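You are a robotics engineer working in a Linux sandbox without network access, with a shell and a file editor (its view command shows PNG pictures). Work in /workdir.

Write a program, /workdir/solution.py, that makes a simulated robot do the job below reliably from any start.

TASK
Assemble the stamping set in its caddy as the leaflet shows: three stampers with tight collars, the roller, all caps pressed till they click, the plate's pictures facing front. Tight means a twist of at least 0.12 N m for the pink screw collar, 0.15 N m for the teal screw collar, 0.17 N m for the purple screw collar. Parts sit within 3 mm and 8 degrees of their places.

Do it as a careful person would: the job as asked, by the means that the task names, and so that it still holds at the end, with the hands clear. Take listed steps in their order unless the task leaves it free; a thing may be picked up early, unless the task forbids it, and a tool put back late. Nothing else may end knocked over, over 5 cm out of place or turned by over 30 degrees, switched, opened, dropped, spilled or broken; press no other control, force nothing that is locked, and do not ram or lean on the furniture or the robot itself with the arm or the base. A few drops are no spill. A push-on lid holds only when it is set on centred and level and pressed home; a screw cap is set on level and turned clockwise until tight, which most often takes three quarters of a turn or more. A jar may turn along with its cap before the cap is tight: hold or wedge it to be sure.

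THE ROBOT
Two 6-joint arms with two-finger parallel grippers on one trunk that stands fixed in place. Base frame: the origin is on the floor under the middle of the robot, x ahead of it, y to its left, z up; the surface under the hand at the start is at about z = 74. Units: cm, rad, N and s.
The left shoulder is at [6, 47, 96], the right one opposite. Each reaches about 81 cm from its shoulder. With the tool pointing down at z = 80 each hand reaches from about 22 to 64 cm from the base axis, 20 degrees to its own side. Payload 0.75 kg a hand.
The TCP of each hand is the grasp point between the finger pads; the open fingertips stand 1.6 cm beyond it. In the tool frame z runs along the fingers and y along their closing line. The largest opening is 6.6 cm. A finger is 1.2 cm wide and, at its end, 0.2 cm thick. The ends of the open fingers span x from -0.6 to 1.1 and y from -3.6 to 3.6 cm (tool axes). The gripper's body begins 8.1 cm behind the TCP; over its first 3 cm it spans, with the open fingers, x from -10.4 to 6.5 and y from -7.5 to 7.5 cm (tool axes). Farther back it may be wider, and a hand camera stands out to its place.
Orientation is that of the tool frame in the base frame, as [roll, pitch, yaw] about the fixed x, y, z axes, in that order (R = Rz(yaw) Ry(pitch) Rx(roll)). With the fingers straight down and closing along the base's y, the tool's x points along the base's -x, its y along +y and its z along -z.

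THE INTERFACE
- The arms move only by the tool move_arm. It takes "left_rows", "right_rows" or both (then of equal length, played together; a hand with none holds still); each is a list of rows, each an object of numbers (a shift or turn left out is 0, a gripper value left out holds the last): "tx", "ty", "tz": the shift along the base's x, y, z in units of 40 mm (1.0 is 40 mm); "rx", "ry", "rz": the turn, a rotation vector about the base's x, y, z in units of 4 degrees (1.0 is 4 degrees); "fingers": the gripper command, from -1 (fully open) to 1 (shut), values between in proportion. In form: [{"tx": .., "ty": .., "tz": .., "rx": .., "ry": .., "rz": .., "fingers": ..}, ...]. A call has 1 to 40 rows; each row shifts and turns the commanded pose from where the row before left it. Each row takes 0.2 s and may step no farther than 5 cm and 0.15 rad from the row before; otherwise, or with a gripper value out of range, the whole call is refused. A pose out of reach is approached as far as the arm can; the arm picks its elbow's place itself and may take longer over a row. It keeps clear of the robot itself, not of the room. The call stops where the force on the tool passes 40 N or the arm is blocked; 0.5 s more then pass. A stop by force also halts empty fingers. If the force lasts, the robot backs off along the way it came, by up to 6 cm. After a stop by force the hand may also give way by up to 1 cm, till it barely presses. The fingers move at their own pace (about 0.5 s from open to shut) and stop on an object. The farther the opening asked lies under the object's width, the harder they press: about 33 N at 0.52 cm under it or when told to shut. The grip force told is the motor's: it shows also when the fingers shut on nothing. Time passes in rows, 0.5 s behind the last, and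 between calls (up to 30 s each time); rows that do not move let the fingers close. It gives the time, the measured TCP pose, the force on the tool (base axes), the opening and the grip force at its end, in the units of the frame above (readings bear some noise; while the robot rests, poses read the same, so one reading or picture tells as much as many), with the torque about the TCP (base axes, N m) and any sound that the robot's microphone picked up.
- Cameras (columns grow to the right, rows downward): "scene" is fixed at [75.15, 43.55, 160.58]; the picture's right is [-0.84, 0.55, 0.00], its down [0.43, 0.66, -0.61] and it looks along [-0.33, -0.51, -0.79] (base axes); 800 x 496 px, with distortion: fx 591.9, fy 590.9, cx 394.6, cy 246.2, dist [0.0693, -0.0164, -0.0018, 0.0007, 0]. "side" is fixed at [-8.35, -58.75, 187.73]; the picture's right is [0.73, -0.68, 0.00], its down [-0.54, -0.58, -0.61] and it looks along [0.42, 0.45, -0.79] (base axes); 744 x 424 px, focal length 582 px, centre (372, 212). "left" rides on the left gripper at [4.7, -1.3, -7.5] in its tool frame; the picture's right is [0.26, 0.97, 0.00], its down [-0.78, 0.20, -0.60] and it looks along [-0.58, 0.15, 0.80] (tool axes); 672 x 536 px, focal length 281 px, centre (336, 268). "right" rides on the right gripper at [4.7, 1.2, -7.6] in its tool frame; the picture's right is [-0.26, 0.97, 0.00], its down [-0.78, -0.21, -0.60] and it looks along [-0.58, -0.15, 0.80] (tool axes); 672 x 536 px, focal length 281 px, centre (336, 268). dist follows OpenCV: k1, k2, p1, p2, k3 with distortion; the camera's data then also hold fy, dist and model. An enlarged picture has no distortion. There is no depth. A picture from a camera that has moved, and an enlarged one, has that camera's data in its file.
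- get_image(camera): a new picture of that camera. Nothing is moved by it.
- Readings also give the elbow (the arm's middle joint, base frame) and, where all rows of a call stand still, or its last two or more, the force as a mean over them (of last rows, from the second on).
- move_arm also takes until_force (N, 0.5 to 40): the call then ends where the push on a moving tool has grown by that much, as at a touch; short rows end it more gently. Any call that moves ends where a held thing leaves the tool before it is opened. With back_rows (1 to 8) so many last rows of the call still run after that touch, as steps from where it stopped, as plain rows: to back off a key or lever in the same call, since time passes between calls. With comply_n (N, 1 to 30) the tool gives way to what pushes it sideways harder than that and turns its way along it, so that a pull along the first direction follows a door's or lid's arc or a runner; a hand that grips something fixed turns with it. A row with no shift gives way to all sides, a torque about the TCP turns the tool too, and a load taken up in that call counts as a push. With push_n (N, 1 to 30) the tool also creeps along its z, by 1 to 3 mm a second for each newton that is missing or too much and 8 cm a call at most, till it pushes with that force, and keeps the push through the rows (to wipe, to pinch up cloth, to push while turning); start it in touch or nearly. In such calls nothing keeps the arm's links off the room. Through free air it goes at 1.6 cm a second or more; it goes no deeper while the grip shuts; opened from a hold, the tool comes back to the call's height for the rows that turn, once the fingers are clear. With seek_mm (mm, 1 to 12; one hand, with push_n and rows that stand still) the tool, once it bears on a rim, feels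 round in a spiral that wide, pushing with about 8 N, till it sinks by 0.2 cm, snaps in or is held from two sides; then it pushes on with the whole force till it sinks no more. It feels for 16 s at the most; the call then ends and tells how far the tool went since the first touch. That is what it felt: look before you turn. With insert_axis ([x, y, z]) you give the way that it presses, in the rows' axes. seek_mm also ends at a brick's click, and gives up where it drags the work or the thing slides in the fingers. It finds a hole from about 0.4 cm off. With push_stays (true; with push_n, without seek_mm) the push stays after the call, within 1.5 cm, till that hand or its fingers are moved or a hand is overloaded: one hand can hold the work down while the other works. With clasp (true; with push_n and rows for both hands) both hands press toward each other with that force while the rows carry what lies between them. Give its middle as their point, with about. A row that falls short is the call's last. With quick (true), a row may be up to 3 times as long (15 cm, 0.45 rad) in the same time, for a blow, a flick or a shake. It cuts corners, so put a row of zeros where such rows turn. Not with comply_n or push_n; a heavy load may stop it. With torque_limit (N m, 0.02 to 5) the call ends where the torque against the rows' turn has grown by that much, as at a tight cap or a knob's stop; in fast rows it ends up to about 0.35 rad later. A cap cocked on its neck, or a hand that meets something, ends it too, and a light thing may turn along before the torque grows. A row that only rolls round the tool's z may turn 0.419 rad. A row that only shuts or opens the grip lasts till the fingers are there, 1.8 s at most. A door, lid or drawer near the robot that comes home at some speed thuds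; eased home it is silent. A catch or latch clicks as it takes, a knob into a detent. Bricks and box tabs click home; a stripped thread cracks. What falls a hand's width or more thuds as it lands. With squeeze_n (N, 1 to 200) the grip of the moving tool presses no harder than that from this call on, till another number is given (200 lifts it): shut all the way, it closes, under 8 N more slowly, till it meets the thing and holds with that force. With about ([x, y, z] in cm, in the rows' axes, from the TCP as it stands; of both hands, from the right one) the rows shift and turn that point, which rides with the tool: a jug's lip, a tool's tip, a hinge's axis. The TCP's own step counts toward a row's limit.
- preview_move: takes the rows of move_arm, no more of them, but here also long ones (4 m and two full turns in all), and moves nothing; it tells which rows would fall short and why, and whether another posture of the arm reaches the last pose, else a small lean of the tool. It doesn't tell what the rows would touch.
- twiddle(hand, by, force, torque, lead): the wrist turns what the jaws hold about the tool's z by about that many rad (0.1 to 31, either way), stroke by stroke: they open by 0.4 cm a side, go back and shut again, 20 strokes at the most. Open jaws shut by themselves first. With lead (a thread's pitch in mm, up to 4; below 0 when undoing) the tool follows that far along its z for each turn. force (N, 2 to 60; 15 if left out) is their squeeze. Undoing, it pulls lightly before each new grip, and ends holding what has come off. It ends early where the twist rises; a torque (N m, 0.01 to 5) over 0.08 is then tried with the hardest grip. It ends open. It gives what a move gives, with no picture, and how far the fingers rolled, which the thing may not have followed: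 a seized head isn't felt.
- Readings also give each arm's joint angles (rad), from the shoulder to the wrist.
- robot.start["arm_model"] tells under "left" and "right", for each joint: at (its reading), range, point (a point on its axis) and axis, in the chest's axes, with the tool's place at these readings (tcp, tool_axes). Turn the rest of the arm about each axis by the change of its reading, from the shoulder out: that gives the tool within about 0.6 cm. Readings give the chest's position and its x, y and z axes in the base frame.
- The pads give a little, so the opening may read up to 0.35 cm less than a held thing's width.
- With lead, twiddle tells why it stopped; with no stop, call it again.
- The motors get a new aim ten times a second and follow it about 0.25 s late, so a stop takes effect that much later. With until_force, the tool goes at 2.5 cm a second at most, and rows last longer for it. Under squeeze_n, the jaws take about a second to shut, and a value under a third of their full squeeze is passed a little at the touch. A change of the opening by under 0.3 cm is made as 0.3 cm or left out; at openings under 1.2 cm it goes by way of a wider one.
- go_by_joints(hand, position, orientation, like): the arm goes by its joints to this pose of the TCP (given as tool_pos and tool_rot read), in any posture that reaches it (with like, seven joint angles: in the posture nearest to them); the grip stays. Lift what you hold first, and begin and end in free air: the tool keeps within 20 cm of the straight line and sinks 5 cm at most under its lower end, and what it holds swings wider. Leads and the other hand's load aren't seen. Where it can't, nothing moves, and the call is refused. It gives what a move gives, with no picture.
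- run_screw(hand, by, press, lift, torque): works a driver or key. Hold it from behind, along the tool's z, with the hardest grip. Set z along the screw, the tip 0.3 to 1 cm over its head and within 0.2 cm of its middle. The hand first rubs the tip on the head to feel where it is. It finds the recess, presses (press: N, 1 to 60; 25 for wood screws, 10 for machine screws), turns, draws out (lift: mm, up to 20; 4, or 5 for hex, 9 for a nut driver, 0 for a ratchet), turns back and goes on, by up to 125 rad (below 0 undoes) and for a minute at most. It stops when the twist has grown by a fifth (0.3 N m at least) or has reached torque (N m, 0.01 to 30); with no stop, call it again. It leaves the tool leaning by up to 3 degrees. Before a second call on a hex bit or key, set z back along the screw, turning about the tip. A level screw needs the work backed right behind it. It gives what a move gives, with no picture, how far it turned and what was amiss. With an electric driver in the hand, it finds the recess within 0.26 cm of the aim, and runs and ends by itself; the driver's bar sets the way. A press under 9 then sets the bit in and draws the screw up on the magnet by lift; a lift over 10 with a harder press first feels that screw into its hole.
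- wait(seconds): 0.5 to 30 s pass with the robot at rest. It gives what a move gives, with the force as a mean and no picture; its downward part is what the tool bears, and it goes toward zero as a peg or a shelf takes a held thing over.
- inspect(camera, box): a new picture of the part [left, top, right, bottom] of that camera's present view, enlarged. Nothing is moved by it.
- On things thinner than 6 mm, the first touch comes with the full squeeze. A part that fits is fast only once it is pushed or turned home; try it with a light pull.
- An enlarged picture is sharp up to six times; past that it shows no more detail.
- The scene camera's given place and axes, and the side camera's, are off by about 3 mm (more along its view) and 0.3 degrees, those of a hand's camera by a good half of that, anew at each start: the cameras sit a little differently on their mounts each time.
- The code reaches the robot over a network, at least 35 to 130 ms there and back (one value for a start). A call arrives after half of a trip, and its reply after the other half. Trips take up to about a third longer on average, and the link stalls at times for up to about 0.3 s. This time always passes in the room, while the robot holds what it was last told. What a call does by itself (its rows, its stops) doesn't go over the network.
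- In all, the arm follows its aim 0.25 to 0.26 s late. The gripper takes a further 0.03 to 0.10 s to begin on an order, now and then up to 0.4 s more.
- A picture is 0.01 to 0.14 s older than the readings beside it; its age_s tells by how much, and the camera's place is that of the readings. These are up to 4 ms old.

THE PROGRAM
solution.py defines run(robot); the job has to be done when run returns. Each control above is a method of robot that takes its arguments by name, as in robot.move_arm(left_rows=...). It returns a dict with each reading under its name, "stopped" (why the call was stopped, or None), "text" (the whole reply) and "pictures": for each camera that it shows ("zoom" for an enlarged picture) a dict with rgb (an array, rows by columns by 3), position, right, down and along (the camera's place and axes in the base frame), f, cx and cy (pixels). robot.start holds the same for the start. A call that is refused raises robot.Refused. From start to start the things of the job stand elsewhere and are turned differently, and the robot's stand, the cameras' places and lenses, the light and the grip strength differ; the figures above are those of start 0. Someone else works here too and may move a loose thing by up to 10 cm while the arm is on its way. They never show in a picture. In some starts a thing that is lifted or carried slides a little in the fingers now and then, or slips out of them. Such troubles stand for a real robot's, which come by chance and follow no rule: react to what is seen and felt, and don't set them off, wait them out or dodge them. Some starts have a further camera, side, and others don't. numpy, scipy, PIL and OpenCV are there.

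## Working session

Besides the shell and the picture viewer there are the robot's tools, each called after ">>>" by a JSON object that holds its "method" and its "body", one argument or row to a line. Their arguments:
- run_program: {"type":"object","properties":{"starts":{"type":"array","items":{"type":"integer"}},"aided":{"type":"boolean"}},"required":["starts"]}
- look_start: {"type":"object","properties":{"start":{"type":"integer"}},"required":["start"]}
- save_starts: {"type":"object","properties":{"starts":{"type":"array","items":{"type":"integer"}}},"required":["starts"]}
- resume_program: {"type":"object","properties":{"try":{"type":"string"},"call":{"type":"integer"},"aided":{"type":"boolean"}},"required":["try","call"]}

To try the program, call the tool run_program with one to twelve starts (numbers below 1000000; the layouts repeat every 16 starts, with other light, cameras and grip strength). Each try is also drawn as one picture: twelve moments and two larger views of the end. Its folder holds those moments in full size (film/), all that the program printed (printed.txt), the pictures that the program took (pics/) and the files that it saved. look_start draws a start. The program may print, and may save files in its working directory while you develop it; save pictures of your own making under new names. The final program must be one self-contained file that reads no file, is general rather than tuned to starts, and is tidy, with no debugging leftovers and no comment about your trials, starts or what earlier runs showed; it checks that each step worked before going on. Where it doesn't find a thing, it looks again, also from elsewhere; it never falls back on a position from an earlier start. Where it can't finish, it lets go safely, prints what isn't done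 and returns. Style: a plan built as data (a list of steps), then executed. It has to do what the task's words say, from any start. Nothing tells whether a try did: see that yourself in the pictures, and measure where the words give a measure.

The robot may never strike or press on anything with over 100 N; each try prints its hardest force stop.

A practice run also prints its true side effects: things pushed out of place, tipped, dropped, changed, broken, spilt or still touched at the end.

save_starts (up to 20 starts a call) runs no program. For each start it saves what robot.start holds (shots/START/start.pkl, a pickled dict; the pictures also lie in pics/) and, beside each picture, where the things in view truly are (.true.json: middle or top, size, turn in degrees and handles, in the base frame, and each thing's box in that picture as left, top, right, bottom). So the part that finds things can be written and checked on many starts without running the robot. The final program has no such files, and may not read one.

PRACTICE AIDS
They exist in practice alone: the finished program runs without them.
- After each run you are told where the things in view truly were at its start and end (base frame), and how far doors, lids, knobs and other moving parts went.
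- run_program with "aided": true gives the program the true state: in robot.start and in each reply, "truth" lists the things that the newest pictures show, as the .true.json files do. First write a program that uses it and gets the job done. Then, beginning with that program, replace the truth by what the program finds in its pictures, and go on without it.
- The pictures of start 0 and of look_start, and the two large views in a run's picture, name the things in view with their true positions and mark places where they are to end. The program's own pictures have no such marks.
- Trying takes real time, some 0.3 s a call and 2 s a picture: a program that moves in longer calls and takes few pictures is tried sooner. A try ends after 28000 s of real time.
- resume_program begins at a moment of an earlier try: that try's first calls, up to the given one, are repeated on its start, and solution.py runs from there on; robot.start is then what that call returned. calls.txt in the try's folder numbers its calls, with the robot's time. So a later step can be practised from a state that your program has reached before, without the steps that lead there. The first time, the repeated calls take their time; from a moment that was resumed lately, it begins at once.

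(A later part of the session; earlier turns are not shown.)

>>> {"method": "run_program", "body": {
  "starts": [1000,1001,1002,1003,1004,1005,1006,1007,1008,1009,1010,1011]
}}

```text
start 1000: the program ran to its end; ended at 2136 s after 1379 calls; force stops 0; side effects: none; picture: runs/051_start1000/film.png
truly, at the start (base frame, cm): pink stamper barrel middle [57.5, -9.6, 77.4], turned 97.0 degrees; small jelly head middle [30.1, -0.2, 76.0], turned -18.0 degrees; teal stamper barrel middle [58.3, 12.5, 77.4], turned -132.0 degrees; medium jelly head middle [39.1, 2.9, 76.0], turned -167.0 degrees; purple stamper barrel middle [46.7, 20.2, 77.4], turned -99.0 degrees; large jelly head middle [34.3, 20.0, 76.0], turned -14.0 degrees; roller handle middle [56.4, -31.4, 80.6], turned 166.0 degrees; refill roll middle [46.7, -34.2, 77.2], turned -90.0 degrees; winter picture plate middle [32.4, -16.5, 77.8], turned -90.0 degrees; pink screw collar middle [54.0, -26.0, 75.6], turned -90.0 degrees; pink dust cap middle [31.5, -32.9, 75.8], turned 134.0 degrees; teal screw collar middle [39.5, -34.5, 75.6], turned -90.0 degrees; teal dust cap middle [30.7, -6.4, 75.8], turned 0.0 degrees; purple screw collar middle [39.2, -27.6, 75.6], turned -15.0 degrees; purple dust cap middle [32.7, 5.0, 75.8], turned -90.0 degrees; yellow end cap middle [46.7, -26.2, 75.4], turned -90.0 degrees
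truly, at the end (base frame, cm): pink stamper barrel middle [46.6, 3.3, 78.2], turned 148.0 degrees; teal stamper barrel middle [46.5, -3.1, 78.2], turned -152.0 degrees; purple stamper barrel middle [46.5, -10.3, 78.2], turned 148.0 degrees; roller handle middle [46.4, -17.3, 81.0], turned 4.0 degrees; refill roll middle [46.4, -17.2, 83.5], turned 153.0 degrees; winter picture plate middle [52.1, -6.6, 78.6], turned -90.0 degrees; pink screw collar middle [46.6, 3.3, 80.8], turned -2.0 degrees; pink dust cap middle [46.6, 3.3, 82.1], turned 57.0 degrees; teal screw collar middle [46.5, -3.1, 80.8], turned 1.0 degrees; teal dust cap middle [46.5, -3.1, 82.1], turned -7.0 degrees; purple screw collar middle [46.5, -10.3, 80.8], turned 36.0 degrees; purple dust cap middle [46.5, -10.3, 82.1], turned 161.0 degrees; yellow end cap middle [46.4, -17.3, 86.6], turned 159.0 degrees; grey parts board middle [43.5, -7.0, 75.3], turned -90.0 degrees

start 1001: the program ran to its end; ended at 1927 s after 1307 calls; force stops 0; side effects: none; picture: runs/051_start1001/film.png
truly, at the start (base frame, cm): pink stamper barrel middle [51.1, 17.3, 77.4], turned 67.0 degrees; small jelly head middle [30.0, -10.6, 76.0], turned -83.0 degrees; teal stamper barrel middle [62.3, 24.3, 76.6], turned -156.0 degrees; medium jelly head middle [28.1, 28.1, 75.2], turned 107.0 degrees; purple stamper barrel middle [37.7, 26.6, 77.0], turned 172.0 degrees; large jelly head middle [45.9, 17.8, 76.0], turned -168.0 degrees; roller handle middle [55.3, -45.0, 75.9], turned 171.0 degrees; refill roll middle [46.7, -34.2, 77.2], turned -90.0 degrees; winter picture plate middle [32.4, -16.5, 77.8], turned -90.0 degrees; pink screw collar middle [54.0, -26.0, 75.6], turned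 -90.0 degrees; pink dust cap middle [32.3, -34.5, 75.8], turned -90.0 degrees; teal screw collar middle [39.5, -34.5, 75.6], turned -90.0 degrees; teal dust cap middle [32.6, -5.0, 75.8], turned -176.0 degrees; purple screw collar middle [38.4, -24.2, 75.6], turned 102.0 degrees; purple dust cap middle [32.7, 5.0, 75.8], turned -90.0 degrees; yellow end cap middle [48.3, -24.7, 75.4], turned -52.0 degrees
truly, at the end (base frame, cm): pink stamper barrel middle [46.6, 3.3, 78.2], turned 87.0 degrees; teal stamper barrel middle [46.6, -3.0, 78.2], turned -152.0 degrees; purple stamper barrel middle [46.6, -10.3, 78.2], turned 29.0 degrees; roller handle middle [46.5, -17.2, 81.0], turned 149.0 degrees; refill roll middle [46.4, -17.2, 83.5], turned 106.0 degrees; winter picture plate middle [52.3, -6.5, 78.6], turned -90.0 degrees; pink screw collar middle [46.6, 3.3, 80.8], turned -67.0 degrees; pink dust cap middle [46.6, 3.3, 82.1], turned -113.0 degrees; teal screw collar middle [46.6, -3.0, 80.8], turned -20.0 degrees; teal dust cap middle [46.6, -3.0, 82.1], turned -120.0 degrees; purple screw collar middle [46.5, -10.3, 80.8], turned 65.0 degrees; purple dust cap middle [46.5, -10.3, 82.1], turned -113.0 degrees; yellow end cap middle [46.5, -17.2, 86.6], turned -166.0 degrees; grey parts board middle [43.5, -7.0, 75.3], turned -90.0 degrees

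start 1002: the program ran to its end; ended at 1898 s after 1292 calls; force stops 0; side effects: none; picture: runs/051_start1002/film.png
truly, at the start (base frame, cm): pink stamper barrel middle [54.7, 23.8, 76.6], turned -31.0 degrees; small jelly head middle [27.6, 23.2, 76.0], turned -139.0 degrees; teal stamper barrel middle [58.7, 0.7, 75.6], turned -111.0 degrees; medium jelly head middle [42.0, 21.3, 76.0], turned 24.0 degrees; purple stamper barrel middle [28.4, 35.0, 76.0], turned 3.0 degrees; large jelly head middle [35.1, 15.6, 76.0], turned -171.0 degrees; roller handle middle [50.9, -26.4, 80.6], turned -65.0 degrees; refill roll middle [40.4, -30.8, 77.2], turned 106.0 degrees; winter picture plate middle [27.4, -11.5, 77.8], turned -90.0 degrees; pink screw collar middle [49.0, -21.0, 75.6], turned -90.0 degrees; pink dust cap middle [27.3, -29.5, 75.8], turned -90.0 degrees; teal screw collar middle [34.5, -29.5, 75.6], turned -90.0 degrees; teal dust cap middle [28.0, -4.6, 75.8], turned 23.0 degrees; purple screw collar middle [34.5, -21.2, 75.6], turned -90.0 degrees; purple dust cap middle [27.7, 10.0, 75.8], turned -90.0 degrees; yellow end cap middle [41.7, -21.2, 75.4], turned -90.0 degrees
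truly, at the end (base frame, cm): pink stamper barrel middle [41.6, 8.3, 78.2], turned -32.0 degrees; teal stamper barrel middle [41.6, 2.0, 78.2], turned -153.0 degrees; purple stamper barrel middle [41.5, -5.2, 78.2], turned 88.0 degrees; roller handle middle [41.5, -12.2, 81.0], turned 130.0 degrees; refill roll middle [41.5, -12.2, 83.5], turned -61.0 degrees; winter picture plate middle [47.1, -1.5, 78.6], turned -90.0 degrees; pink screw collar middle [41.6, 8.4, 80.8], turned -122.0 degrees; pink dust cap middle [41.6, 8.4, 82.1], turned -142.0 degrees; teal screw collar middle [41.6, 2.0, 80.8], turned 4.0 degrees; teal dust cap middle [41.6, 2.0, 82.1], turned 73.0 degrees; purple screw collar middle [41.5, -5.2, 80.8], turned 121.0 degrees; purple dust cap middle [41.5, -5.2, 82.1], turned -60.0 degrees; yellow end cap middle [41.5, -12.2, 86.6], turned -107.0 degrees; grey parts board middle [38.5, -2.0, 75.3], turned -90.0 degrees; stamping caddy middle [43.4, -1.9, 75.9], turned -90.0 degrees

start 1003: the program ran to its end; ended at 2500 s after 1626 calls; force stops 0; side effects: none; picture: runs/051_start1003/film.png
truly, at the start (base frame, cm): pink stamper barrel middle [67.7, 21.7, 75.2], turned 94.0 degrees; small jelly head middle [41.4, 15.2, 76.0], turned -146.0 degrees; teal stamper barrel middle [68.3, 15.7, 75.6], turned -89.0 degrees; medium jelly head middle [38.6, 26.6, 76.0], turned 89.0 degrees; purple stamper barrel middle [46.9, 26.7, 77.4], turned 105.0 degrees; large jelly head middle [51.9, 18.9, 76.0], turned -11.0 degrees; roller handle middle [36.4, -19.6, 80.6], turned -10.0 degrees; refill roll middle [51.7, -29.2, 77.2], turned -90.0 degrees; winter picture plate middle [37.4, -11.5, 77.8], turned -90.0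 degrees; pink screw collar middle [59.0, -21.0, 75.6], turned -90.0 degrees; pink dust cap middle [37.3, -29.5, 75.8], turned -90.0 degrees; teal screw collar middle [44.5, -29.5, 75.6], turned -90.0 degrees; teal dust cap middle [37.3, 1.0, 75.8], turned -90.0 degrees; purple screw collar middle [46.1, -21.1, 75.6], turned -3.0 degrees; purple dust cap middle [37.7, 10.0, 75.8], turned -90.0 degrees; yellow end cap middle [51.7, -21.2, 75.4], turned -90.0 degrees
truly, at the end (base frame, cm): pink stamper barrel middle [51.6, 8.3, 78.2], turned 90.0 degrees; teal stamper barrel middle [51.6, 1.9, 78.2], turned -92.0 degrees; purple stamper barrel middle [51.6, -5.3, 78.2], turned 30.0 degrees; roller handle middle [51.5, -12.3, 81.0], turned -36.0 degrees; refill roll middle [51.6, -12.2, 83.5], turned 106.0 degrees; winter picture plate middle [57.3, -1.5, 78.6], turned -90.0 degrees; pink screw collar middle [51.6, 8.3, 80.8], turned -30.0 degrees; pink dust cap middle [51.6, 8.3, 82.1], turned -152.0 degrees; teal screw collar middle [51.6, 1.9, 80.8], turned -15.0 degrees; teal dust cap middle [51.6, 1.9, 82.1], turned -8.0 degrees; purple screw collar middle [51.6, -5.3, 80.8], turned -116.0 degrees; purple dust cap middle [51.6, -5.3, 82.1], turned -133.0 degrees; yellow end cap middle [51.5, -12.3, 86.6], turned 117.0 degrees

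start 1004: the program ran to its end; ended at 2073 s after 1389 calls; force stops 0; side effects: none; picture: runs/051_start1004/film.png
truly, at the start (base frame, cm): pink stamper barrel middle [65.3, 19.3, 76.6], turned 155.0 degrees; small jelly head middle [45.5, 11.3, 76.0], turned -48.0 degrees; teal stamper barrel middle [66.3, 3.5, 75.6], turned 100.0 degrees; medium jelly head middle [34.7, 23.2, 76.0], turned 101.0 degrees; purple stamper barrel middle [43.0, 18.9, 77.4], turned -127.0 degrees; large jelly head middle [51.1, 24.1, 76.0], turned 99.0 degrees; roller handle middle [66.8, -33.5, 79.8], turned -13.0 degrees; refill roll middle [51.7, -29.2, 77.2], turned -90.0 degrees; winter picture plate middle [37.4, -11.5, 77.8], turned -90.0 degrees; pink screw collar middle [59.0, -21.0, 75.6], turned -90.0 degrees; pink dust cap middle [37.3, -29.5, 75.8], turned -90.0 degrees; teal screw collar middle [44.5, -29.5, 75.6], turned -90.0 degrees; teal dust cap middle [35.6, -1.2, 75.8], turned -42.0 degrees; purple screw collar middle [44.5, -21.2, 75.6], turned -90.0 degrees; purple dust cap middle [37.7, 10.0, 75.8], turned -90.0 degrees; yellow end cap middle [51.7, -21.2, 75.4], turned -90.0 degrees
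truly, at the end (base frame, cm): pink stamper barrel middle [51.6, 8.3, 78.2], turned 87.0 degrees; teal stamper barrel middle [51.6, 1.9, 78.2], turned 29.0 degrees; purple stamper barrel middle [51.6, -5.3, 78.2], turned 149.0 degrees; roller handle middle [51.5, -12.2, 81.0], turned -29.0 degrees; refill roll middle [51.5, -12.3, 83.5], turned -60.0 degrees; winter picture plate middle [57.0, -1.5, 78.6], turned -90.0 degrees; pink screw collar middle [51.6, 8.3, 80.8], turned -7.0 degrees; pink dust cap middle [51.6, 8.3, 82.1], turned -149.0 degrees; teal screw collar middle [51.6, 1.9, 80.8], turned 24.0 degrees; teal dust cap middle [51.6, 1.9, 82.1], turned 28.0 degrees; purple screw collar middle [51.6, -5.3, 80.8], turned 14.0 degrees; purple dust cap middle [51.6, -5.3, 82.1], turned -118.0 degrees; yellow end cap middle [51.5, -12.3, 86.6], turned 157.0 degrees
put the end cap: the fingers are 0.0 cm apart and do not hold the part

start 1005: the program ran to its end; ended at 2162 s after 1393 calls; force stops 0; side effects: none; picture: runs/051_start1005/film.png
truly, at the start (base frame, cm): pink stamper barrel middle [59.8, 25.2, 76.6], turned -11.0 degrees; small jelly head middle [38.2, 4.0, 76.0], turned 179.0 degrees; teal stamper barrel middle [58.2, -13.3, 77.4], turned 100.0 degrees; medium jelly head middle [37.4, 13.2, 76.0], turned -69.0 degrees; purple stamper barrel middle [31.1, 26.2, 77.0], turned 12.0 degrees; large jelly head middle [31.8, 12.1, 76.0], turned 42.0 degrees; roller handle middle [60.3, -24.4, 79.8], turned 178.0 degrees; refill roll middle [46.7, -34.2, 77.2], turned -90.0 degrees; winter picture plate middle [32.4, -16.5, 77.8], turned -90.0 degrees; pink screw collar middle [54.0, -26.0, 75.6], turned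 -90.0 degrees; pink dust cap middle [32.3, -34.5, 75.8], turned -90.0 degrees; teal screw collar middle [41.0, -35.2, 75.6], turned 95.0 degrees; teal dust cap middle [32.2, -5.3, 75.8], turned -105.0 degrees; purple screw collar middle [39.5, -26.2, 75.6], turned -90.0 degrees; purple dust cap middle [32.7, 5.0, 75.8], turned -90.0 degrees; yellow end cap middle [45.4, -25.4, 75.4], turned 13.0 degrees
truly, at the end (base frame, cm): pink stamper barrel middle [46.6, 3.3, 78.2], turned -34.0 degrees; teal stamper barrel middle [46.6, -3.1, 78.2], turned 90.0 degrees; purple stamper barrel middle [46.5, -10.3, 78.2], turned -152.0 degrees; roller handle middle [46.4, -17.3, 81.0], turned 21.0 degrees; refill roll middle [46.4, -17.2, 83.5], turned 116.0 degrees; winter picture plate middle [52.2, -6.5, 78.6], turned -91.0 degrees; pink screw collar middle [46.6, 3.3, 80.8], turned -2.0 degrees; pink dust cap middle [46.6, 3.3, 82.1], turned -114.0 degrees; teal screw collar middle [46.6, -3.1, 80.8], turned 174.0 degrees; teal dust cap middle [46.6, -3.1, 82.1], turned -83.0 degrees; purple screw collar middle [46.5, -10.3, 80.8], turned -158.0 degrees; purple dust cap middle [46.5, -10.3, 82.1], turned 163.0 degrees; yellow end cap middle [46.4, -17.3, 86.6], turned -78.0 degrees; grey parts board middle [43.5, -7.0, 75.3], turned -90.0 degrees

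start 1006: the program ran to its end; ended at 2573 s after 1761 calls; force stops 1, the hardest at 40 N; side effects: none; picture: runs/051_start1006/film.png
truly, at the start (base frame, cm): pink stamper barrel middle [50.5, 21.3, 77.4], turned -94.0 degrees; small jelly head middle [33.9, 18.4, 76.0], turned -98.0 degrees; teal stamper barrel middle [58.2, -20.1, 77.4], turned -36.0 degrees; medium jelly head middle [46.1, 17.4, 76.0], turned 75.0 degrees; purple stamper barrel middle [30.1, 13.7, 77.4], turned -8.0 degrees; large jelly head middle [44.1, 23.1, 76.0], turned 37.0 degrees; roller handle middle [54.0, -34.5, 80.6], turned -90.0 degrees; refill roll middle [46.7, -34.2, 77.2], turned -90.0 degrees; winter picture plate middle [32.4, -16.5, 77.8], turned -90.0 degrees; pink screw collar middle [54.0, -26.0, 75.6], turned -90.0 degrees; pink dust cap middle [32.3, -34.5, 75.8], turned -90.0 degrees; teal screw collar middle [39.5, -34.5, 75.6], turned -90.0 degrees; teal dust cap middle [30.5, -4.2, 75.8], turned -42.0 degrees; purple screw collar middle [39.5, -26.2, 75.6], turned -90.0 degrees; purple dust cap middle [32.7, 5.0, 75.8], turned -90.0 degrees; yellow end cap middle [46.7, -26.2, 75.4], turned -90.0 degrees
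truly, at the end (base frame, cm): pink stamper barrel middle [46.5, 3.3, 78.2], turned 147.0 degrees; teal stamper barrel middle [46.5, -3.1, 78.2], turned 28.0 degrees; purple stamper barrel middle [46.4, -10.3, 78.2], turned 29.0 degrees; roller handle middle [46.4, -17.4, 81.0], turned -164.0 degrees; refill roll middle [46.4, -17.4, 83.5], turned -115.0 degrees; winter picture plate middle [52.0, -6.6, 78.6], turned -91.0 degrees; pink screw collar middle [46.5, 3.3, 80.8], turned -4.0 degrees; pink dust cap middle [46.5, 3.3, 82.1], turned -148.0 degrees; teal screw collar middle [46.5, -3.1, 80.8], turned -161.0 degrees; teal dust cap middle [46.5, -3.1, 82.1], turned -93.0 degrees; purple screw collar middle [46.4, -10.3, 80.8], turned 69.0 degrees; purple dust cap middle [46.4, -10.3, 82.1], turned -112.0 degrees; yellow end cap middle [46.4, -17.4, 86.7], turned 103.0 degrees; grey parts board middle [43.5, -7.0, 75.3], turned -90.0 degrees
put the pink barrel: the pink barrel does not show in its place
put the pink jelly: the pink jelly does not show in its place
put the pink jelly: the pink jelly is not where it was
put the pink jelly: no grasp takes the pink jelly to its place
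put the pink jelly: no grasp takes the pink jelly to its place
put the pink jelly: the fingers are 0.0 cm apart and do not hold the part
put the pink jelly: the pink jelly has slid in the fingers
put the teal collar: stopped in row 6 (right hand): the force on the tool passed its limit at 40 N (the readings are from after the stop); the commanded pose is now the measured one

start 1007: the program ran to its end; ended at 2040 s after 1335 calls; force stops 0; side effects: none; picture: runs/051_start1007/film.png
truly, at the start (base frame, cm): pink stamper barrel middle [52.4, 13.3, 77.4], turned -50.0 degrees; small jelly head middle [39.8, 4.0, 76.0], turned -9.0 degrees; teal stamper barrel middle [68.2, 22.1, 76.6], turned -85.0 degrees; medium jelly head middle [35.0, 26.9, 75.3], turned -177.0 degrees; purple stamper barrel middle [33.4, 17.6, 77.4], turned -167.0 degrees; large jelly head middle [46.6, 16.9, 76.0], turned 149.0 degrees; roller handle middle [59.8, -27.8, 79.8], turned -90.0 degrees; refill roll middle [46.7, -34.2, 77.2], turned -90.0 degrees; winter picture plate middle [32.4, -16.5, 77.8], turned -90.0 degrees; pink screw collar middle [54.3, -27.7, 75.6], turned 96.0 degrees; pink dust cap middle [32.3, -34.5, 75.8], turned -90.0 degrees; teal screw collar middle [39.5, -34.5, 75.6], turned -90.0 degrees; teal dust cap middle [31.2, -0.6, 75.8], turned -10.0 degrees; purple screw collar middle [38.5, -25.9, 75.6], turned 117.0 degrees; purple dust cap middle [32.7, 5.0, 75.8], turned -90.0 degrees; yellow end cap middle [46.7, -26.2, 75.4], turned -90.0 degrees
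truly, at the end (base frame, cm): pink stamper barrel middle [46.5, 3.3, 78.2], turned -93.0 degrees; teal stamper barrel middle [46.5, -3.0, 78.2], turned -92.0 degrees; purple stamper barrel middle [46.5, -10.2, 78.2], turned -91.0 degrees; roller handle middle [46.5, -17.3, 81.0], turned -161.0 degrees; refill roll middle [46.5, -17.2, 83.5], turned 167.0 degrees; winter picture plate middle [52.3, -6.6, 79.2], turned -91.0 degrees; pink screw collar middle [46.5, 3.3, 80.8], turned 148.0 degrees; pink dust cap middle [46.5, 3.3, 82.1], turned -165.0 degrees; teal screw collar middle [46.5, -3.0, 80.8], turned 20.0 degrees; teal dust cap middle [46.5, -3.0, 82.1], turned 22.0 degrees; purple screw collar middle [46.5, -10.2, 80.8], turned -97.0 degrees; purple dust cap middle [46.5, -10.2, 82.1], turned 160.0 degrees; yellow end cap middle [46.5, -17.3, 86.6], turned 158.0 degrees; grey parts board middle [43.5, -7.0, 75.3], turned -90.0 degrees

start 1008: the program ran to its end; ended at 2113 s after 1409 calls; force stops 0; side effects: none; picture: runs/051_start1008/film.png
truly, at the start (base frame, cm): pink stamper barrel middle [60.6, 13.7, 77.4], turned 76.0 degrees; small jelly head middle [37.6, 31.9, 74.9], turned 161.0 degrees; teal stamper barrel middle [65.4, 3.9, 76.6], turned -69.0 degrees; medium jelly head middle [35.2, 5.4, 76.0], turned -17.0 degrees; purple stamper barrel middle [36.9, 21.2, 77.4], turned 19.0 degrees; large jelly head middle [44.8, 18.8, 76.0], turned -59.0 degrees; roller handle middle [64.6, -21.8, 79.8], turned 109.0 degrees; refill roll middle [51.7, -29.2, 77.2], turned -90.0 degrees; winter picture plate middle [37.4, -11.5, 77.8], turned -90.0 degrees; pink screw collar middle [59.0, -21.0, 75.6], turned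 -90.0 degrees; pink dust cap middle [37.3, -29.5, 75.8], turned -90.0 degrees; teal screw collar middle [44.5, -29.5, 75.6], turned -90.0 degrees; teal dust cap middle [37.0, -1.5, 75.8], turned -145.0 degrees; purple screw collar middle [44.5, -21.2, 75.6], turned -90.0 degrees; purple dust cap middle [36.3, 11.6, 75.8], turned -37.0 degrees; yellow end cap middle [51.7, -21.2, 75.4], turned -90.0 degrees
truly, at the end (base frame, cm): pink stamper barrel middle [51.5, 8.3, 78.2], turned 27.0 degrees; teal stamper barrel middle [51.5, 1.9, 78.2], turned -30.0 degrees; purple stamper barrel middle [51.5, -5.3, 78.2], turned -92.0 degrees; roller handle middle [51.5, -12.3, 81.0], turned 85.0 degrees; refill roll middle [51.4, -12.3, 83.5], turned 14.0 degrees; winter picture plate middle [56.9, -1.5, 78.6], turned -90.0 degrees; pink screw collar middle [51.5, 8.3, 80.8], turned -30.0 degrees; pink dust cap middle [51.5, 8.3, 82.1], turned -149.0 degrees; teal screw collar middle [51.5, 1.9, 80.8], turned -18.0 degrees; teal dust cap middle [51.5, 1.9, 82.1], turned -62.0 degrees; purple screw collar middle [51.5, -5.3, 80.8], turned 26.0 degrees; purple dust cap middle [51.5, -5.3, 82.1], turned -107.0 degrees; yellow end cap middle [51.5, -12.3, 86.6], turned 158.0 degrees

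start 1009: the program ran to its end; ended at 1945 s after 1330 calls; force stops 0; side effects: none; picture: runs/051_start1009/film.png
truly, at the start (base frame, cm): pink stamper barrel middle [57.1, 6.2, 77.4], turned 66.0 degrees; small jelly head middle [42.3, 31.3, 74.9], turned -90.0 degrees; teal stamper barrel middle [57.4, 29.4, 77.4], turned -80.0 degrees; medium jelly head middle [34.9, 28.2, 76.0], turned 126.0 degrees; purple stamper barrel middle [32.3, 16.6, 77.4], turned -25.0 degrees; large jelly head middle [45.7, 22.1, 76.0], turned -113.0 degrees; roller handle middle [60.4, -21.8, 79.8], turned 87.0 degrees; refill roll middle [46.9, -31.3, 77.2], turned -90.0 degrees; winter picture plate middle [32.4, -11.5, 77.8], turned -90.0 degrees; pink screw collar middle [54.0, -21.0, 75.6], turned -90.0 degrees; pink dust cap middle [32.3, -29.5, 75.8], turned -90.0 degrees; teal screw collar middle [39.5, -29.5, 75.6], turned -90.0 degrees; teal dust cap middle [31.1, -0.9, 75.8], turned -142.0 degrees; purple screw collar middle [39.5, -21.2, 75.6], turned -90.0 degrees; purple dust cap middle [31.9, 8.2, 75.8], turned 38.0 degrees; yellow end cap middle [46.7, -21.2, 75.4], turned -90.0 degrees
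truly, at the end (base frame, cm): pink stamper barrel middle [46.7, 8.3, 78.2], turned -34.0 degrees; teal stamper barrel middle [46.6, 1.9, 78.2], turned -151.0 degrees; purple stamper barrel middle [46.5, -5.3, 78.2], turned -152.0 degrees; roller handle middle [46.4, -12.3, 81.0], turned 53.0 degrees; refill roll middle [46.4, -12.3, 83.5], turned 78.0 degrees; winter picture plate middle [52.2, -1.6, 78.6], turned -91.0 degrees; pink screw collar middle [46.7, 8.3, 80.8], turned -122.0 degrees; pink dust cap middle [46.7, 8.3, 82.1], turned -140.0 degrees; teal screw collar middle [46.6, 1.9, 80.8], turned 0.0 degrees; teal dust cap middle [46.6, 1.9, 82.1], turned -44.0 degrees; purple screw collar middle [46.5, -5.3, 80.8], turned -55.0 degrees; purple dust cap middle [46.5, -5.3, 82.1], turned 8.0 degrees; yellow end cap middle [46.4, -12.3, 86.6], turned 101.0 degrees
put the end cap: the end cap is not where it was

start 1010: the program ran to its end; ended at 1989 s after 1348 calls; force stops 0; side effects: none; picture: runs/051_start1010/film.png
truly, at the start (base frame, cm): pink stamper barrel middle [60.4, 4.2, 76.6], turned 133.0 degrees; small jelly head middle [31.3, 9.1, 76.0], turned -54.0 degrees; teal stamper barrel middle [61.8, -2.7, 75.6], turned 75.0 degrees; medium jelly head middle [34.3, 23.0, 76.0], turned -4.0 degrees; purple stamper barrel middle [44.0, 12.5, 77.4], turned 120.0 degrees; large jelly head middle [36.9, 11.3, 76.0], turned -120.0 degrees; roller handle middle [59.7, -36.6, 79.8], turned 111.0 degrees; refill roll middle [48.4, -35.0, 77.2], turned -157.0 degrees; winter picture plate middle [32.4, -16.5, 77.8], turned -90.0 degrees; pink screw collar middle [54.5, -24.4, 75.6], turned 23.0 degrees; pink dust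 cap middle [32.3, -34.5, 75.8], turned -90.0 degrees; teal screw collar middle [39.5, -34.5, 75.6], turned -90.0 degrees; teal dust cap middle [33.8, -6.5, 75.8], turned -76.0 degrees; purple screw collar middle [39.5, -26.2, 75.6], turned -90.0 degrees; purple dust cap middle [34.4, 2.3, 75.8], turned 52.0 degrees; yellow end cap middle [46.7, -26.2, 75.4], turned -90.0 degrees
truly, at the end (base frame, cm): pink stamper barrel middle [46.6, 3.3, 78.2], turned 147.0 degrees; teal stamper barrel middle [46.5, -3.1, 78.2], turned 88.0 degrees; purple stamper barrel middle [46.5, -10.3, 78.2], turned 29.0 degrees; roller handle middle [46.4, -17.3, 81.0], turned -56.0 degrees; refill roll middle [46.4, -17.2, 83.5], turned -140.0 degrees; winter picture plate middle [52.1, -6.5, 78.6], turned -90.0 degrees; pink screw collar middle [46.6, 3.3, 80.8], turned 86.0 degrees; pink dust cap middle [46.6, 3.3, 82.1], turned -141.0 degrees; teal screw collar middle [46.5, -3.1, 80.8], turned 33.0 degrees; teal dust cap middle [46.5, -3.1, 82.1], turned -47.0 degrees; purple screw collar middle [46.5, -10.3, 80.8], turned -144.0 degrees; purple dust cap middle [46.5, -10.3, 82.1], turned 23.0 degrees; yellow end cap middle [46.4, -17.3, 86.6], turned -62.0 degrees; wrist cushion middle [45.9, 60.3, 75.9], turned -88.0 degrees; walnut bridge middle [53.6, 66.0, 75.6], turned -89.0 degrees; bamboo tray middle [51.1, 66.0, 75.1], turned -90.0 degrees

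start 1011: the program ran to its end; ended at 2066 s after 1403 calls; force stops 0; side effects: none; picture: runs/051_start1011/film.png
truly, at the start (base frame, cm): pink stamper barrel middle [62.1, 22.0, 77.4], turned -79.0 degrees; small jelly head middle [47.8, 10.1, 76.0], turned 8.0 degrees; teal stamper barrel middle [55.6, 24.1, 77.4], turned 148.0 degrees; medium jelly head middle [44.3, 5.3, 76.0], turned 128.0 degrees; purple stamper barrel middle [35.5, 20.4, 77.4], turned 30.0 degrees; large jelly head middle [35.3, 13.6, 76.0], turned -4.0 degrees; roller handle middle [67.0, -34.7, 79.8], turned 60.0 degrees; refill roll middle [51.9, -33.0, 77.2], turned 138.0 degrees; winter picture plate middle [37.4, -16.5, 77.8], turned -90.0 degrees; pink screw collar middle [59.0, -26.0, 75.6], turned -90.0 degrees; pink dust cap middle [37.5, -32.7, 75.8], turned -93.0 degrees; teal screw collar middle [44.5, -34.5, 75.6], turned -90.0 degrees; teal dust cap middle [37.0, -1.2, 75.8], turned 89.0 degrees; purple screw collar middle [44.5, -26.2, 75.6], turned -90.0 degrees; purple dust cap middle [37.7, 5.0, 75.8], turned -90.0 degrees; yellow end cap middle [51.7, -26.2, 75.4], turned -90.0 degrees
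truly, at the end (base frame, cm): pink stamper barrel middle [51.6, 3.3, 78.2], turned -94.0 degrees; teal stamper barrel middle [51.5, -3.1, 78.2], turned 148.0 degrees; purple stamper barrel middle [51.5, -10.3, 78.2], turned 89.0 degrees; roller handle middle [51.3, -17.3, 81.0], turned 93.0 degrees; refill roll middle [51.3, -17.2, 83.5], turned -33.0 degrees; winter picture plate middle [57.1, -6.5, 78.6], turned -91.0 degrees; pink screw collar middle [51.6, 3.3, 80.8], turned -60.0 degrees; pink dust cap middle [51.6, 3.3, 82.1], turned 20.0 degrees; teal screw collar middle [51.5, -3.1, 80.8], turned -130.0 degrees; teal dust cap middle [51.5, -3.1, 82.1], turned 35.0 degrees; purple screw collar middle [51.5, -10.3, 80.8], turned 35.0 degrees; purple dust cap middle [51.5, -10.3, 82.1], turned 154.0 degrees; yellow end cap middle [51.3, -17.3, 86.6], turned 145.0 degrees
put the teal barrel: the teal barrel does not sit right
```

```bash
cd /workdir; ls runs/051_start1007 | head -20; ls runs/051_start1007/pics | tail -14; tail -45 runs/051_start1007/calls.txt | cut -c1-220
```

```text
calls.txt
film
film.png
pics
printed.txt
solution.py
830_left.json
830_left.png
966_left.json
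966_left.png
976_right.json
976_right.png
980_right.json
980_right.png
986_right.json
986_right.png
988_right.json
988_right.png
993_right.json
993_right.png
1291 2009.5 s move_arm
1292 2013.5 s move_arm
1293 2014.5 s move_arm
1294 2015.4 s go_by_joints
1295 2016.7 s move_arm
1296 2016.8 s get_image
1297 2018.0 s move_arm
1298 2019.9 s move_arm
1299 2021.3 s move_arm
1300 2022.6 s move_arm
1301 2023.6 s move_arm
1302 2025.4 s move_arm
1303 2026.9 s move_arm
1304 2028.1 s move_arm
1305 2032.2 s move_arm
1306 2033.4 s move_arm
1307 2034.2 s go_by_joints
1308 2034.4 s get_image
1309 2034.5 s inspect
1310 2034.7 s inspect
1311 2034.8 s inspect
1312 2035.0 s inspect
1313 2035.1 s inspect
1314 2035.2 s inspect
1315 2035.4 s get_image
1316 2035.6 s inspect
1317 2035.7 s inspect
1318 2035.8 s inspect
1319 2036.0 s inspect
1320 2036.1 s inspect
1321 2036.3 s inspect
1322 2037.9 s get_image
1323 2038.1 s inspect
1324 2038.2 s inspect
1325 2038.4 s inspect
1326 2038.5 s inspect
1327 2038.7 s inspect
1328 2038.8 s inspect
1329 2039.0 s get_image
1330 2039.1 s inspect
1331 2039.3 s inspect
1332 2039.4 s inspect
1333 2039.5 s inspect
1334 2039.7 s inspect
1335 2039.8 s inspect
```

```bash
cd /workdir; cat src/46_find.py
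```

```text
# ---------------------------------------------------------------- finding parts

SURE_SCORE, FAIR_SCORE, LEAST_SCORE = 0.75, 0.58, 0.42


@dataclass
class Sighting:
    """A fitted pose, how well it explains the picture in all, and the share of its edges that showed."""
    pose: np.ndarray
    score: float
    support: float = 0.0


def fill(mask, view, points, value):
    corners = cv2.convexHull(np.clip(view.project(points), -1e3, 1e4).astype(np.float32))
    return cv2.fillConvexPoly(mask, np.round(corners * 16).astype(np.int32), value, cv2.LINE_8, 4)


def silhouette(view, shape, pose):
    """The pixels in which a part shows its colour."""
    mask = np.zeros_like(view.clear)
    for piece in shape.pieces:
        fill(mask, view, apply(pose, piece), 1)
    if shape.bore:
        ends = [fill(np.zeros_like(mask), view, apply(pose, ring(shape.bore, height)), 1) for height in (0.3, shape.height)]
        mask &= 1 - (ends[0] & ends[1])
    if shape.kind == 'plate' and apply(inv(pose), view.eye[None])[0, 0] < -0.1:
        face = (shape.points[shape.points[:, 0] < 0] - shape.middle) * [1, 0.97, 0.97] + shape.middle
        fill(mask, view, apply(pose, face), 0)
    return mask


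def template(view, shape, pose):
    """Weights that give the mean inside a part's silhouette less the mean just round it.

    Of a clear jelly that stands upright, the flange's top and the dome show best and count most.
    """
    inside = silhouette(view, shape, pose)
    width = 2 * int(0.45 * view.fineness) + 1
    around = cv2.dilate(inside, cv2.getStructuringElement(cv2.MORPH_ELLIPSE, (width, width))) - inside
    if shape.kind == 'jelly' and pose[2, 2] > 0.9:
        for (height, radius, _), weight in zip(shape.rims, (3, 1, 3)):
            fill(inside, view, apply(pose, ring(radius, height)), weight)
    return (inside / max(inside.sum(), 1) - around / max(around.sum(), 1)).astype(np.float32)


def overlap(view, shape, pose, unlike):
    """How well a part's colour fills its silhouette and, where unlike things lie behind, ends there: 1 at best."""
    weights, evidence = template(view, shape, pose) * view.clear, view.evidence(shape.colour)
    inside, around = np.maximum(weights, 0), np.maximum(-weights, 0) * unlike
    return (inside * evidence).sum() / max(inside.sum(), 0.4) - (around * evidence).sum() / max(around.sum(), 0.4)


def slide_to_match(view, shape, pose, reach):
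    """Slides a part level, by up to reach, to where its silhouette matches best."""
    weights = template(view, shape, pose)
    left, top, width, height = cv2.boundingRect((weights != 0).astype(np.uint8))
    if not width:
        return Sighting(pose, -1.0)
    steps = int(reach * view.fineness)
    evidence = np.where(view.clear, view.evidence(shape.colour), np.float32(0.35))
    evidence = np.pad(evidence, steps)[top:top + height + 2 * steps, left:left + width + 2 * steps]
    scores = cv2.matchTemplate(evidence, weights[top:top + height, left:left + width], cv2.TM_CCORR)
    _, score, _, best = cv2.minMaxLoc(scores)
    middle = shape.middle_at(pose)
    return Sighting(shift(view.on_level(view.project(middle) + np.array(best) - steps, middle[2]) - middle) @ pose, score)


def fit_plate(view, shape, pose, freedom, pivot):
    """Fits the plate by its blue face and rim as a whole, since it is too thin to show two edges."""
    def placed(amounts):
        return nudge(shift(pivot), freedom @ amounts) @ shift(-pivot) @ pose

    def blurred(image, width):
        return cv2.GaussianBlur(image * near, (0, 0), max(width * view.fineness, 0.7))

    def likeness(amounts, seen, width):
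        drawn = blurred(silhouette(view, shape, placed(amounts)), width)
        return (drawn * seen).sum() ** 2 / ((drawn ** 2).sum() * (seen ** 2).sum() + 1.0)

    near = np.zeros_like(view.clear)
    view.hide(apply(pose, shape.points), 2.0 * view.fineness, near, 1)
    near = (near * view.clear).astype(np.float32)
    random, best, spread = np.random.default_rng(0), np.zeros(freedom.shape[1]), np.eye(freedom.shape[1])
    for width in (0.3, 0.25, 0.2, 0.15, 0.1, 0.08, 0.06, 0.06):
        seen = blurred(view.evidence(shape.colour), width)
        trials = np.r_[best[None], best + random.standard_normal((60, len(best))) @ spread.T]
        scores = np.array([likeness(amounts, seen, width) - 0.004 * amounts @ amounts for amounts in trials])
        elite = trials[np.argsort(-scores)[:10]]
        best, spread = elite[0], np.linalg.cholesky(np.cov(elite.T) + 0.004 * np.eye(len(best)))
    return Sighting(placed(best), scores.max(), scores.max())


class Finder:
    """Measures the parts' poses in views of the scene."""

    def __init__(self, scene):
        self.scene = scene

    def window(self, view, part, point, half, fineness):
        """A crop about a point in which the known things in front of it are blanked."""
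        crop = view.crop(point, half, fineness)
        self.scene.mark_zones(crop)
        in_front = [other for other in self.scene.standing([part])
                    if norm(other.middle - view.eye) < norm(point - view.eye) and norm((other.middle - point)[:2]) > 1.5]
        self.scene.cover(crop, in_front, 0.1, crop.clear)
        return crop

    def close_window(self, view, part, pose):
        shape = part.shape
        return self.window(view, part, shape.middle_at(pose), shape.extent + 2.5, 24)

    def unlike(self, crop, part):
        """The pixels in which no other known thing has the part's colour."""
        mask, colour = np.ones_like(crop.clear), part.shape.colour
        self.scene.cover(crop, [other for other in self.scene.standing([part]) if other.shape.colour == colour], 0.1, mask)
        if part.shape.kind == 'barrel':
            crop.hide(apply(self.scene.caddy, np.r_[SOCKETS[colour], 0] + ring(SOCKET_SIZES[colour] * 1.15, 0, 6, np.pi / 6)), 1, mask)
        return mask

    def edges_in_scene(self, part, unlike):
        """The edge model of a part, less what is hidden and with due regard to things of its colour."""
        caddy, others, outline = self.scene.caddy, self.scene.standing([part]), part_edges(part.shape)

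        def model(view, pose):
            edges = outline(view, pose)
            shown = (edges.points[:, 2] > caddy[2, 3] + 0.15) | (self.scene.inset(CADDY_BOX, edges.points) < 0)
            rays = edges.points[:, None] + unit(view.eye - edges.points)[:, None] * np.arange(0.15, 8, 0.3)[:, None]
            for other in others:
                if norm((other.middle - part.shape.middle_at(pose))[:2]) < 2:
                    shown &= shape_distance(other.shape, other.pose, rays).min(1) > 0.04
            beside = view.sample(unlike, view.project(edges.points) + 3 * edges.normals)
            style = np.where(beside, edges.style, CREASE)
            return Edges(edges.points[shown], edges.normals[shown], style[shown], edges.colour)
        return model

    def showing_plate(self, shape, pose):
        """The plate less what is sunk in a slot."""
        foot = pose[:3, 3]
        tops = [self.scene.fixture(box)[0][2, 3] + box[1][2] for box in (PLATE_HOLDER, CADDY_BOX)
                if self.scene.inset(box, foot) > 0 and pose[2, 2] > 0.9]
        sunk = np.clip(max(tops, default=foot[2]) - foot[2], 0, 2)
        return replace(shape, pieces=[np.maximum(shape.points, [-np.inf, -np.inf, sunk])])

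    def refine(self, crop, part, pose, freedom, reach, pivot=None):
        """Fits a part that may be off the pose by reach cm, and scores the fit."""
        shape = part.shape
        pivot = shape.middle_at(pose) if pivot is None else pivot
        if shape.kind == 'plate':
            return fit_plate(crop, self.showing_plate(shape, pose), pose, freedom, pivot)
        finest = max(2.0, 0.08 * crop.fineness)
        reaches = [r for r in reach * crop.fineness * 0.65 ** np.arange(6) if r > finest] + [finest] * 2
        unlike = self.unlike(crop, part)
        fit = fit_edges([crop], self.edges_in_scene(part, unlike), pose, freedom, reaches, pivot)
        support = fit.support * min(1.0, fit.count / 25)
        return Sighting(fit.pose, 0.5 * support + 0.5 * overlap(crop, shape, fit.pose, unlike), support)

    def rest_freedom(self, part, pose):
        """How far a resting part may be off a pose; more where it may lean on the board's edge."""
        middle = part.shape.middle_at(pose)
        leaning = min(abs(self.scene.inset(box, middle)) for box in (BOARD_BOX, CADDY_BOX)) < part.shape.radius + 1
        lying = abs(pose[2, 2]) < 0.7
        tilt = 0.12 if leaning else 0.04 if lying else 0.015
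        return np.diag([0.5, 0.5, 0.35 if leaning else 0.12, tilt, tilt, 0.25])

    def rests(self, shape, point):
        """The ways in which a part may rest at a point, in groups that look alike."""
        spot = self.scene.ground(point)
        groups = []
        for tilt in rad(shape.rests):
            period = shape.symmetry if abs(np.cos(tilt)) > 0.9 else 2 * np.pi
            groups.append([shape.resting(spot, tilt, yaw) for yaw in np.arange(0, max(period - 0.01, 0.01), rad(15))])
        if abs(self.scene.inset(BOARD_BOX, spot)) < shape.radius + 0.5:
            inward = np.diff(self.scene.inset(BOARD_BOX, spot + 0.01 * np.array([[-X, X], [-Y, Y], [Z, Z]])))[:, 0]
            foot = np.r_[spot[:2], self.scene.caddy[2, 3] + BOARD_TOP - BOARD_HEIGHT / 2]
            over_edge = shift(foot) @ turn(unit(np.cross(inward, Z)), BOARD_HEIGHT / (1.6 * shape.radius)) @ shift(-spot)
            groups.append([over_edge @ pose for pose in groups[0]])
        return groups

    def fit_standing(self, view, part, pose, play=1.0):
        """Fits a part that should stand in this pose in a slot or on a stack, with the play that it has there."""
        foot = np.r_[pose[:2, 3], min(pose[2, 3] + 0.7, self.scene.caddy[2, 3] - 1.2)]
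        freedom = np.diag([0.05, 0.05, 0.04, 0.02, 0.02, 0.03 * (part.shape.kind == 'barrel')]) * play
        if part.shape.kind == 'plate':
            freedom = np.diag([0.15, 0.15, 0.1, 0.025, 0.06, 0.012]) * play ** 0.5
        return self.refine(self.close_window(view, part, pose), part, pose, freedom, 0.3 * play ** 0.5, foot)

    def fit_berthed(self, view, part, berth):
        """Fits a part in a berth, where it may also sit askew."""
        straight = self.fit_standing(view, part, berth)
        if straight.score > SURE_SCORE and part.shape.kind != 'plate':
            return straight
        freedom = np.diag([0.4, 0.4, 0.4, 0.15, 0.15, 0.2 * bool(part.shape.symmetry)])
        askew = self.refine(self.close_window(view, part, berth), part, shift(0.3 * Z) @ berth, freedom, 1.0)
        askew.score -= 0.08
        return max(straight, askew, key=lambda s: s.score)

    def fit_wedged(self, view, plate, seat):
        """Fits the plate in its slot, where it may be home, hang on one corner or lean either way."""
        starts = [leaning_in_slot(seat, side * lean, depth) for side in (-1, 1) for lean, depth in ((9, 1.0), (20, 0.7), (34, 0.55))]
        starts += [seat @ shift(corner) @ turn(X, -0.05 * corner[1]) @ shift(-corner) for corner in (-3 * Y, 3 * Y)]
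        sightings = [self.fit_standing(view, plate, start) for start in [seat] + starts]
        return max(sightings, key=lambda s: s.score + 0.015 * (s is sightings[0]))

    def fit_resting(self, view, part, pose, reach):
        """Fits a loose part near a pose; one that is not upright has to fit the better."""
        for berth in part.berths:
            if part.shape.alike(berth, pose):
                return self.fit_berthed(view, part, berth)
        crop = self.close_window(view, part, pose)
        pose = slide_to_match(crop, part.shape, pose, reach).pose
        sighting = self.refine(crop, part, pose, self.rest_freedom(part, pose), 0.45)
        if not part.tumbled:
            sighting.score -= 0.0 if pose[2, 2] > 0.9 else 0.03 if pose[2, 2] > -0.9 else 0.08
        middle = part.shape.middle_at(sighting.pose)
        room = [shape_distance(other.shape, other.pose, middle) for other in self.scene.standing([part]) if other.placed]
        if min([self.scene.to_holders(middle)] + room) < 0.4:
            sighting.score = 0.0
        return sighting

    def identify(self, view, part, point, reach, thorough=False):
        """The best sighting of a loose part within reach of a point."""
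        shape = part.shape
        coarse = self.window(view, part, point, shape.extent + reach + 2.5, 9)
        starts = []
        for group in self.rests(shape, point):
            matches = sorted((slide_to_match(coarse, shape, pose, reach) for pose in group), key=lambda s: -s.score)
            starts += matches[:1] + [s for s in matches if s.pose[:3, 2] @ matches[0].pose[:3, 2] < -0.5][:1]
            starts += matches[1:4] if thorough and len(group) == 4 else []
        least = max(0.2, max(start.score for start in starts) - (0.3 if thorough else 0.15))
        sightings = [Sighting(None, 0.0)] + [self.fit_berthed(view, part, berth) for berth in part.berths
                                             if thorough and norm(shape.middle_at(berth) - point) < reach + 1]
        for start in starts:
            if start.score > least:
                middle = shape.middle_at(start.pose)
                pose = shift(self.settle(view, middle, self.scene.ground(point)[2]) - middle) @ start.pose
                sightings.append(self.fit_resting(view, part, pose, 0.6))
        return max(sightings, key=lambda s: s.score)

    def settle(self, view, middle, assumed):
        """Moves a point along its ray, if the ground under it is not at the assumed height."""
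        for drop in (CADDY_HEIGHT, CADDY_HEIGHT + BOARD_HEIGHT, 0.0):
            height = self.scene.caddy[2, 3] - drop
            moved = view.on_level(view.project(middle), middle[2] + height - assumed)
            if abs(self.scene.ground(moved)[2] - height) < 0.01:
                return moved
        return middle

    def seeds(self, view, colour):
        """Spots on and about the board where something of this colour may be."""
        scene, fineness = self.scene, 5
        free = view.clear.copy()
        scene.cover(view, scene.standing(), 0.3, free)
        if colour == 'pale':
            for box in (PLATE_HOLDER, HANDLE_BLOCK):
                scene.cover_box(view, scene.fixture(box), 0.2, free)
        for colour_in_socket, socket in SOCKETS.items():
            view.hide(apply(scene.caddy, np.r_[socket, 0] + ring(1.2 * SOCKET_SIZES[colour_in_socket], 0)), 1, free)
        if scene.leaflet is not None:
            scene.cover_box(view, scene.leaflet_box(), -0.3, free)
        x, y = np.meshgrid(np.arange(-28, 26, 1 / fineness), np.arange(-47, 47, 1 / fineness), indexing='ij')
        spots = apply(scene.board, np.dstack([x, y, np.full_like(x, BOARD_TOP + 1.2)]))
        pixels = view.project(spots)
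        rgb = cv2.GaussianBlur(view.rgb, (0, 0), max(0.3, 0.4 * view.scale(scene.caddy[:3, 3]) / fineness))
        inside = (pixels.clip(0, np.array(rgb.shape[1::-1]) - 1.0))
        usable = view.sample(free, pixels) * (view.local(spots)[..., 2] > 2) * (spots[..., 0] > ROBOT_BENCH[1][0])
        chart = Image(view.sample(rgb, inside), fineness)
        scene.mark_zones(view)
        chart.clear, chart.zones = usable.astype(np.uint8), view.zones[tuple(np.moveaxis(inside.astype(int), 2, 0)[::-1])]
        evidence = chart.evidence(colour) * usable
        blobs = cv2.GaussianBlur(evidence, (0, 0), 0.8 * fineness) - cv2.GaussianBlur(evidence, (0, 0), 3 * fineness)
        peaks = (blobs == cv2.dilate(blobs, np.ones((5 * fineness, 5 * fineness)))) & (blobs > (0.05 if colour == 'blue' else 0.14))
        return spots[peaks][np.argsort(-blobs[peaks])][:8]

    @staticmethod
    def best_views(views, shape, pose):
        """The three views, at most, that show a place best, each from another viewpoint."""
        points, middle = apply(pose, shape.points[::5]), shape.middle_at(pose)
        merits = [view.sample(view.clear, view.project(points)).mean() ** 6 * min(view.scale(middle), 25) for view in views]
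        chosen = []
        for index in np.argsort(merits)[::-1]:
            if merits[index] >= min(5, max(merits)) and all(norm(views[index].eye - view.eye) > 1 for view in chosen):
                chosen.append(views[index])
        return chosen[:3]

    def confirm(self, views, part, pose):
        """A sighting as the views that show its place best judge it together."""
        sightings = [self.fit_resting(view, part, pose, 0.8) for view in self.best_views(views, part.shape, pose)]
        sightings.sort(key=lambda s: -s.score)
        return Sighting(sightings[0].pose, np.average([s.score for s in sightings], weights=(3, 2, 1)[:len(sightings)]))

    def judge(self, views, part):
        """How well a part that has been put in its place shows there."""
        return max(self.fit_standing(view, part, part.pose, 2.0).score for view in self.best_views(views, part.shape, part.pose))

    def search(self, view_groups, parts):
        """Looks for lost parts; later groups of views are searched only for what is still in doubt."""
        views = [view for group in view_groups for view in group]
        for colour in (*HUES, 'blue', 'pale'):
            options = {part: [] for part in parts if part.shape.colour == colour}
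            for group in view_groups:
                options = {part: known for part, known in options.items() if part.pose is None or part.score < SURE_SCORE}
                for part in options:
                    part.pose = None
                seeds = [(view, seed) for view in group if options for seed in self.seeds(view, colour)]
                for part, known in options.items():
                    found = [self.identify(view, part, seed, 1.5 + 0.35 * part.shape.height) for view, seed in seeds]
                    found += [Sighting(berth, 1.0) for berth in part.berths]
                    for sighting in sorted(found, key=lambda s: -s.score)[:6]:
                        if sighting.score > LEAST_SCORE and not any(part.shape.alike(sighting.pose, s.pose) for s in known):
                            known.append(self.confirm(views, part, sighting.pose))
                self.share_out(options)

    def share_out(self, options):
        """Gives each part one of its sightings at most, no two in one place, for the highest total score."""
        def clash(first, second):
            return any(shape_distance(a, pose_a, b.middle_at(pose_b)) < 0.8
                       for (a, pose_a), (b, pose_b) in ((first, second), (second, first)))

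        def total(choice):
            chosen = [(part.shape, sighting.pose) for part, sighting in zip(options, choice) if sighting]
            if any(clash(*pair) for pair in itertools.combinations(chosen, 2)):
                return -1.0
            return sum(sighting.score - LEAST_SCORE for sighting in choice if sighting)

        taken = [(part.shape, part.pose) for part in self.scene.standing(options) if not part.placed]
        shortlists = []
        for part, known in options.items():
            free = [s for s in known if not any(clash((part.shape, s.pose), other) for other in taken
                                                if other[0].colour == part.shape.colour)]
            shortlists.append([None] + sorted(free, key=lambda s: -s.score)[:4])
        for part, sighting in zip(options, max(itertools.product(*shortlists), key=total)):
            if sighting:
                part.pose, part.score = sighting.pose, sighting.score
```

```bash
cd /workdir; ls runs/051_start1007/pics | sort -n | tail -60 | tr '\n' ' '; ls runs/051_start1007/film; sed -n 1240,1292p runs/051_start1007/calls.txt | tr '\n' ';'
```

```text
1356_zoom.json 1356_zoom.png 1362_right.json 1362_right.png 1374_scene.json 1374_scene.png 1375_zoom.json 1375_zoom.png 1376_zoom.json 1376_zoom.png 1377_zoom.json 1377_zoom.png 1378_zoom.json 1378_zoom.png 1379_zoom.json 1379_zoom.png 1380_zoom.json 1380_zoom.png 1381_side.json 1381_side.png 1382_zoom.json 1382_zoom.png 1383_zoom.json 1383_zoom.png 1384_zoom.json 1384_zoom.png 1385_zoom.json 1385_zoom.png 1386_zoom.json 1386_zoom.png 1387_zoom.json 1387_zoom.png 1388_scene.json 1388_scene.png 1389_zoom.json 1389_zoom.png 1390_zoom.json 1390_zoom.png 1391_zoom.json 1391_zoom.png 1392_zoom.json 1392_zoom.png 1393_zoom.json 1393_zoom.png 1394_zoom.json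 1394_zoom.png 1395_side.json 1395_side.png 1396_zoom.json 1396_zoom.png 1397_zoom.json 1397_zoom.png 1398_zoom.json 1398_zoom.png 1399_zoom.json 1399_zoom.png 1400_zoom.json 1400_zoom.png 1401_zoom.json 1401_zoom.png 00_0s.png
01_47s.png
02_117s.png
03_232s.png
04_361s.png
05_557s.png
06_774s.png
07_954s.png
08_1176s.png
09_1606s.png
10_1975s.png
11_2040s.png
1240 1944.8 s move_arm;1241 1944.9 s get_image;1242 1948.1 s move_arm;1243 1948.2 s get_image;1244 1950.0 s move_arm;1245 1952.5 s move_arm;1246 1954.1 s move_arm;1247 1954.9 s go_by_joints;1248 1955.0 s get_image;1249 1956.4 s move_arm;1250 1958.2 s move_arm;1251 1959.7 s move_arm;1252 1962.3 s move_arm;1253 1963.8 s move_arm;1254 1966.4 s move_arm;1255 1967.8 s move_arm;1256 1970.5 s move_arm;1257 1970.6 s get_image;1258 1972.4 s move_arm;1259 1974.8 s move_arm;1260 1976.2 s move_arm;1261 1978.9 s move_arm;1262 1979.0 s get_image;1263 1981.0 s move_arm;1264 1984.8 s move_arm;1265 1986.5 s move_arm;1266 1987.9 s move_arm;1267 1989.0 s move_arm;1268 1990.8 s move_arm;1269 1992.0 s move_arm;1270 1993.1 s move_arm;1271 1994.3 s move_arm;1272 1996.0 s move_arm;1273 1997.4 s move_arm;1274 2002.7 s move_arm;1275 2003.9 s move_arm;1276 2004.7 s go_by_joints;1277 2004.9 s get_image;1278 2005.0 s inspect;1279 2005.2 s inspect;1280 2005.3 s inspect;1281 2005.5 s inspect;1282 2005.6 s inspect;1283 2005.8 s inspect;1284 2005.9 s get_image;1285 2006.0 s inspect;1286 2006.2 s inspect;1287 2006.3 s inspect;1288 2006.5 s inspect;1289 2006.6 s inspect;1290 2006.8 s inspect;1291 2009.5 s move_arm;1292 2013.5 s move_arm;
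```

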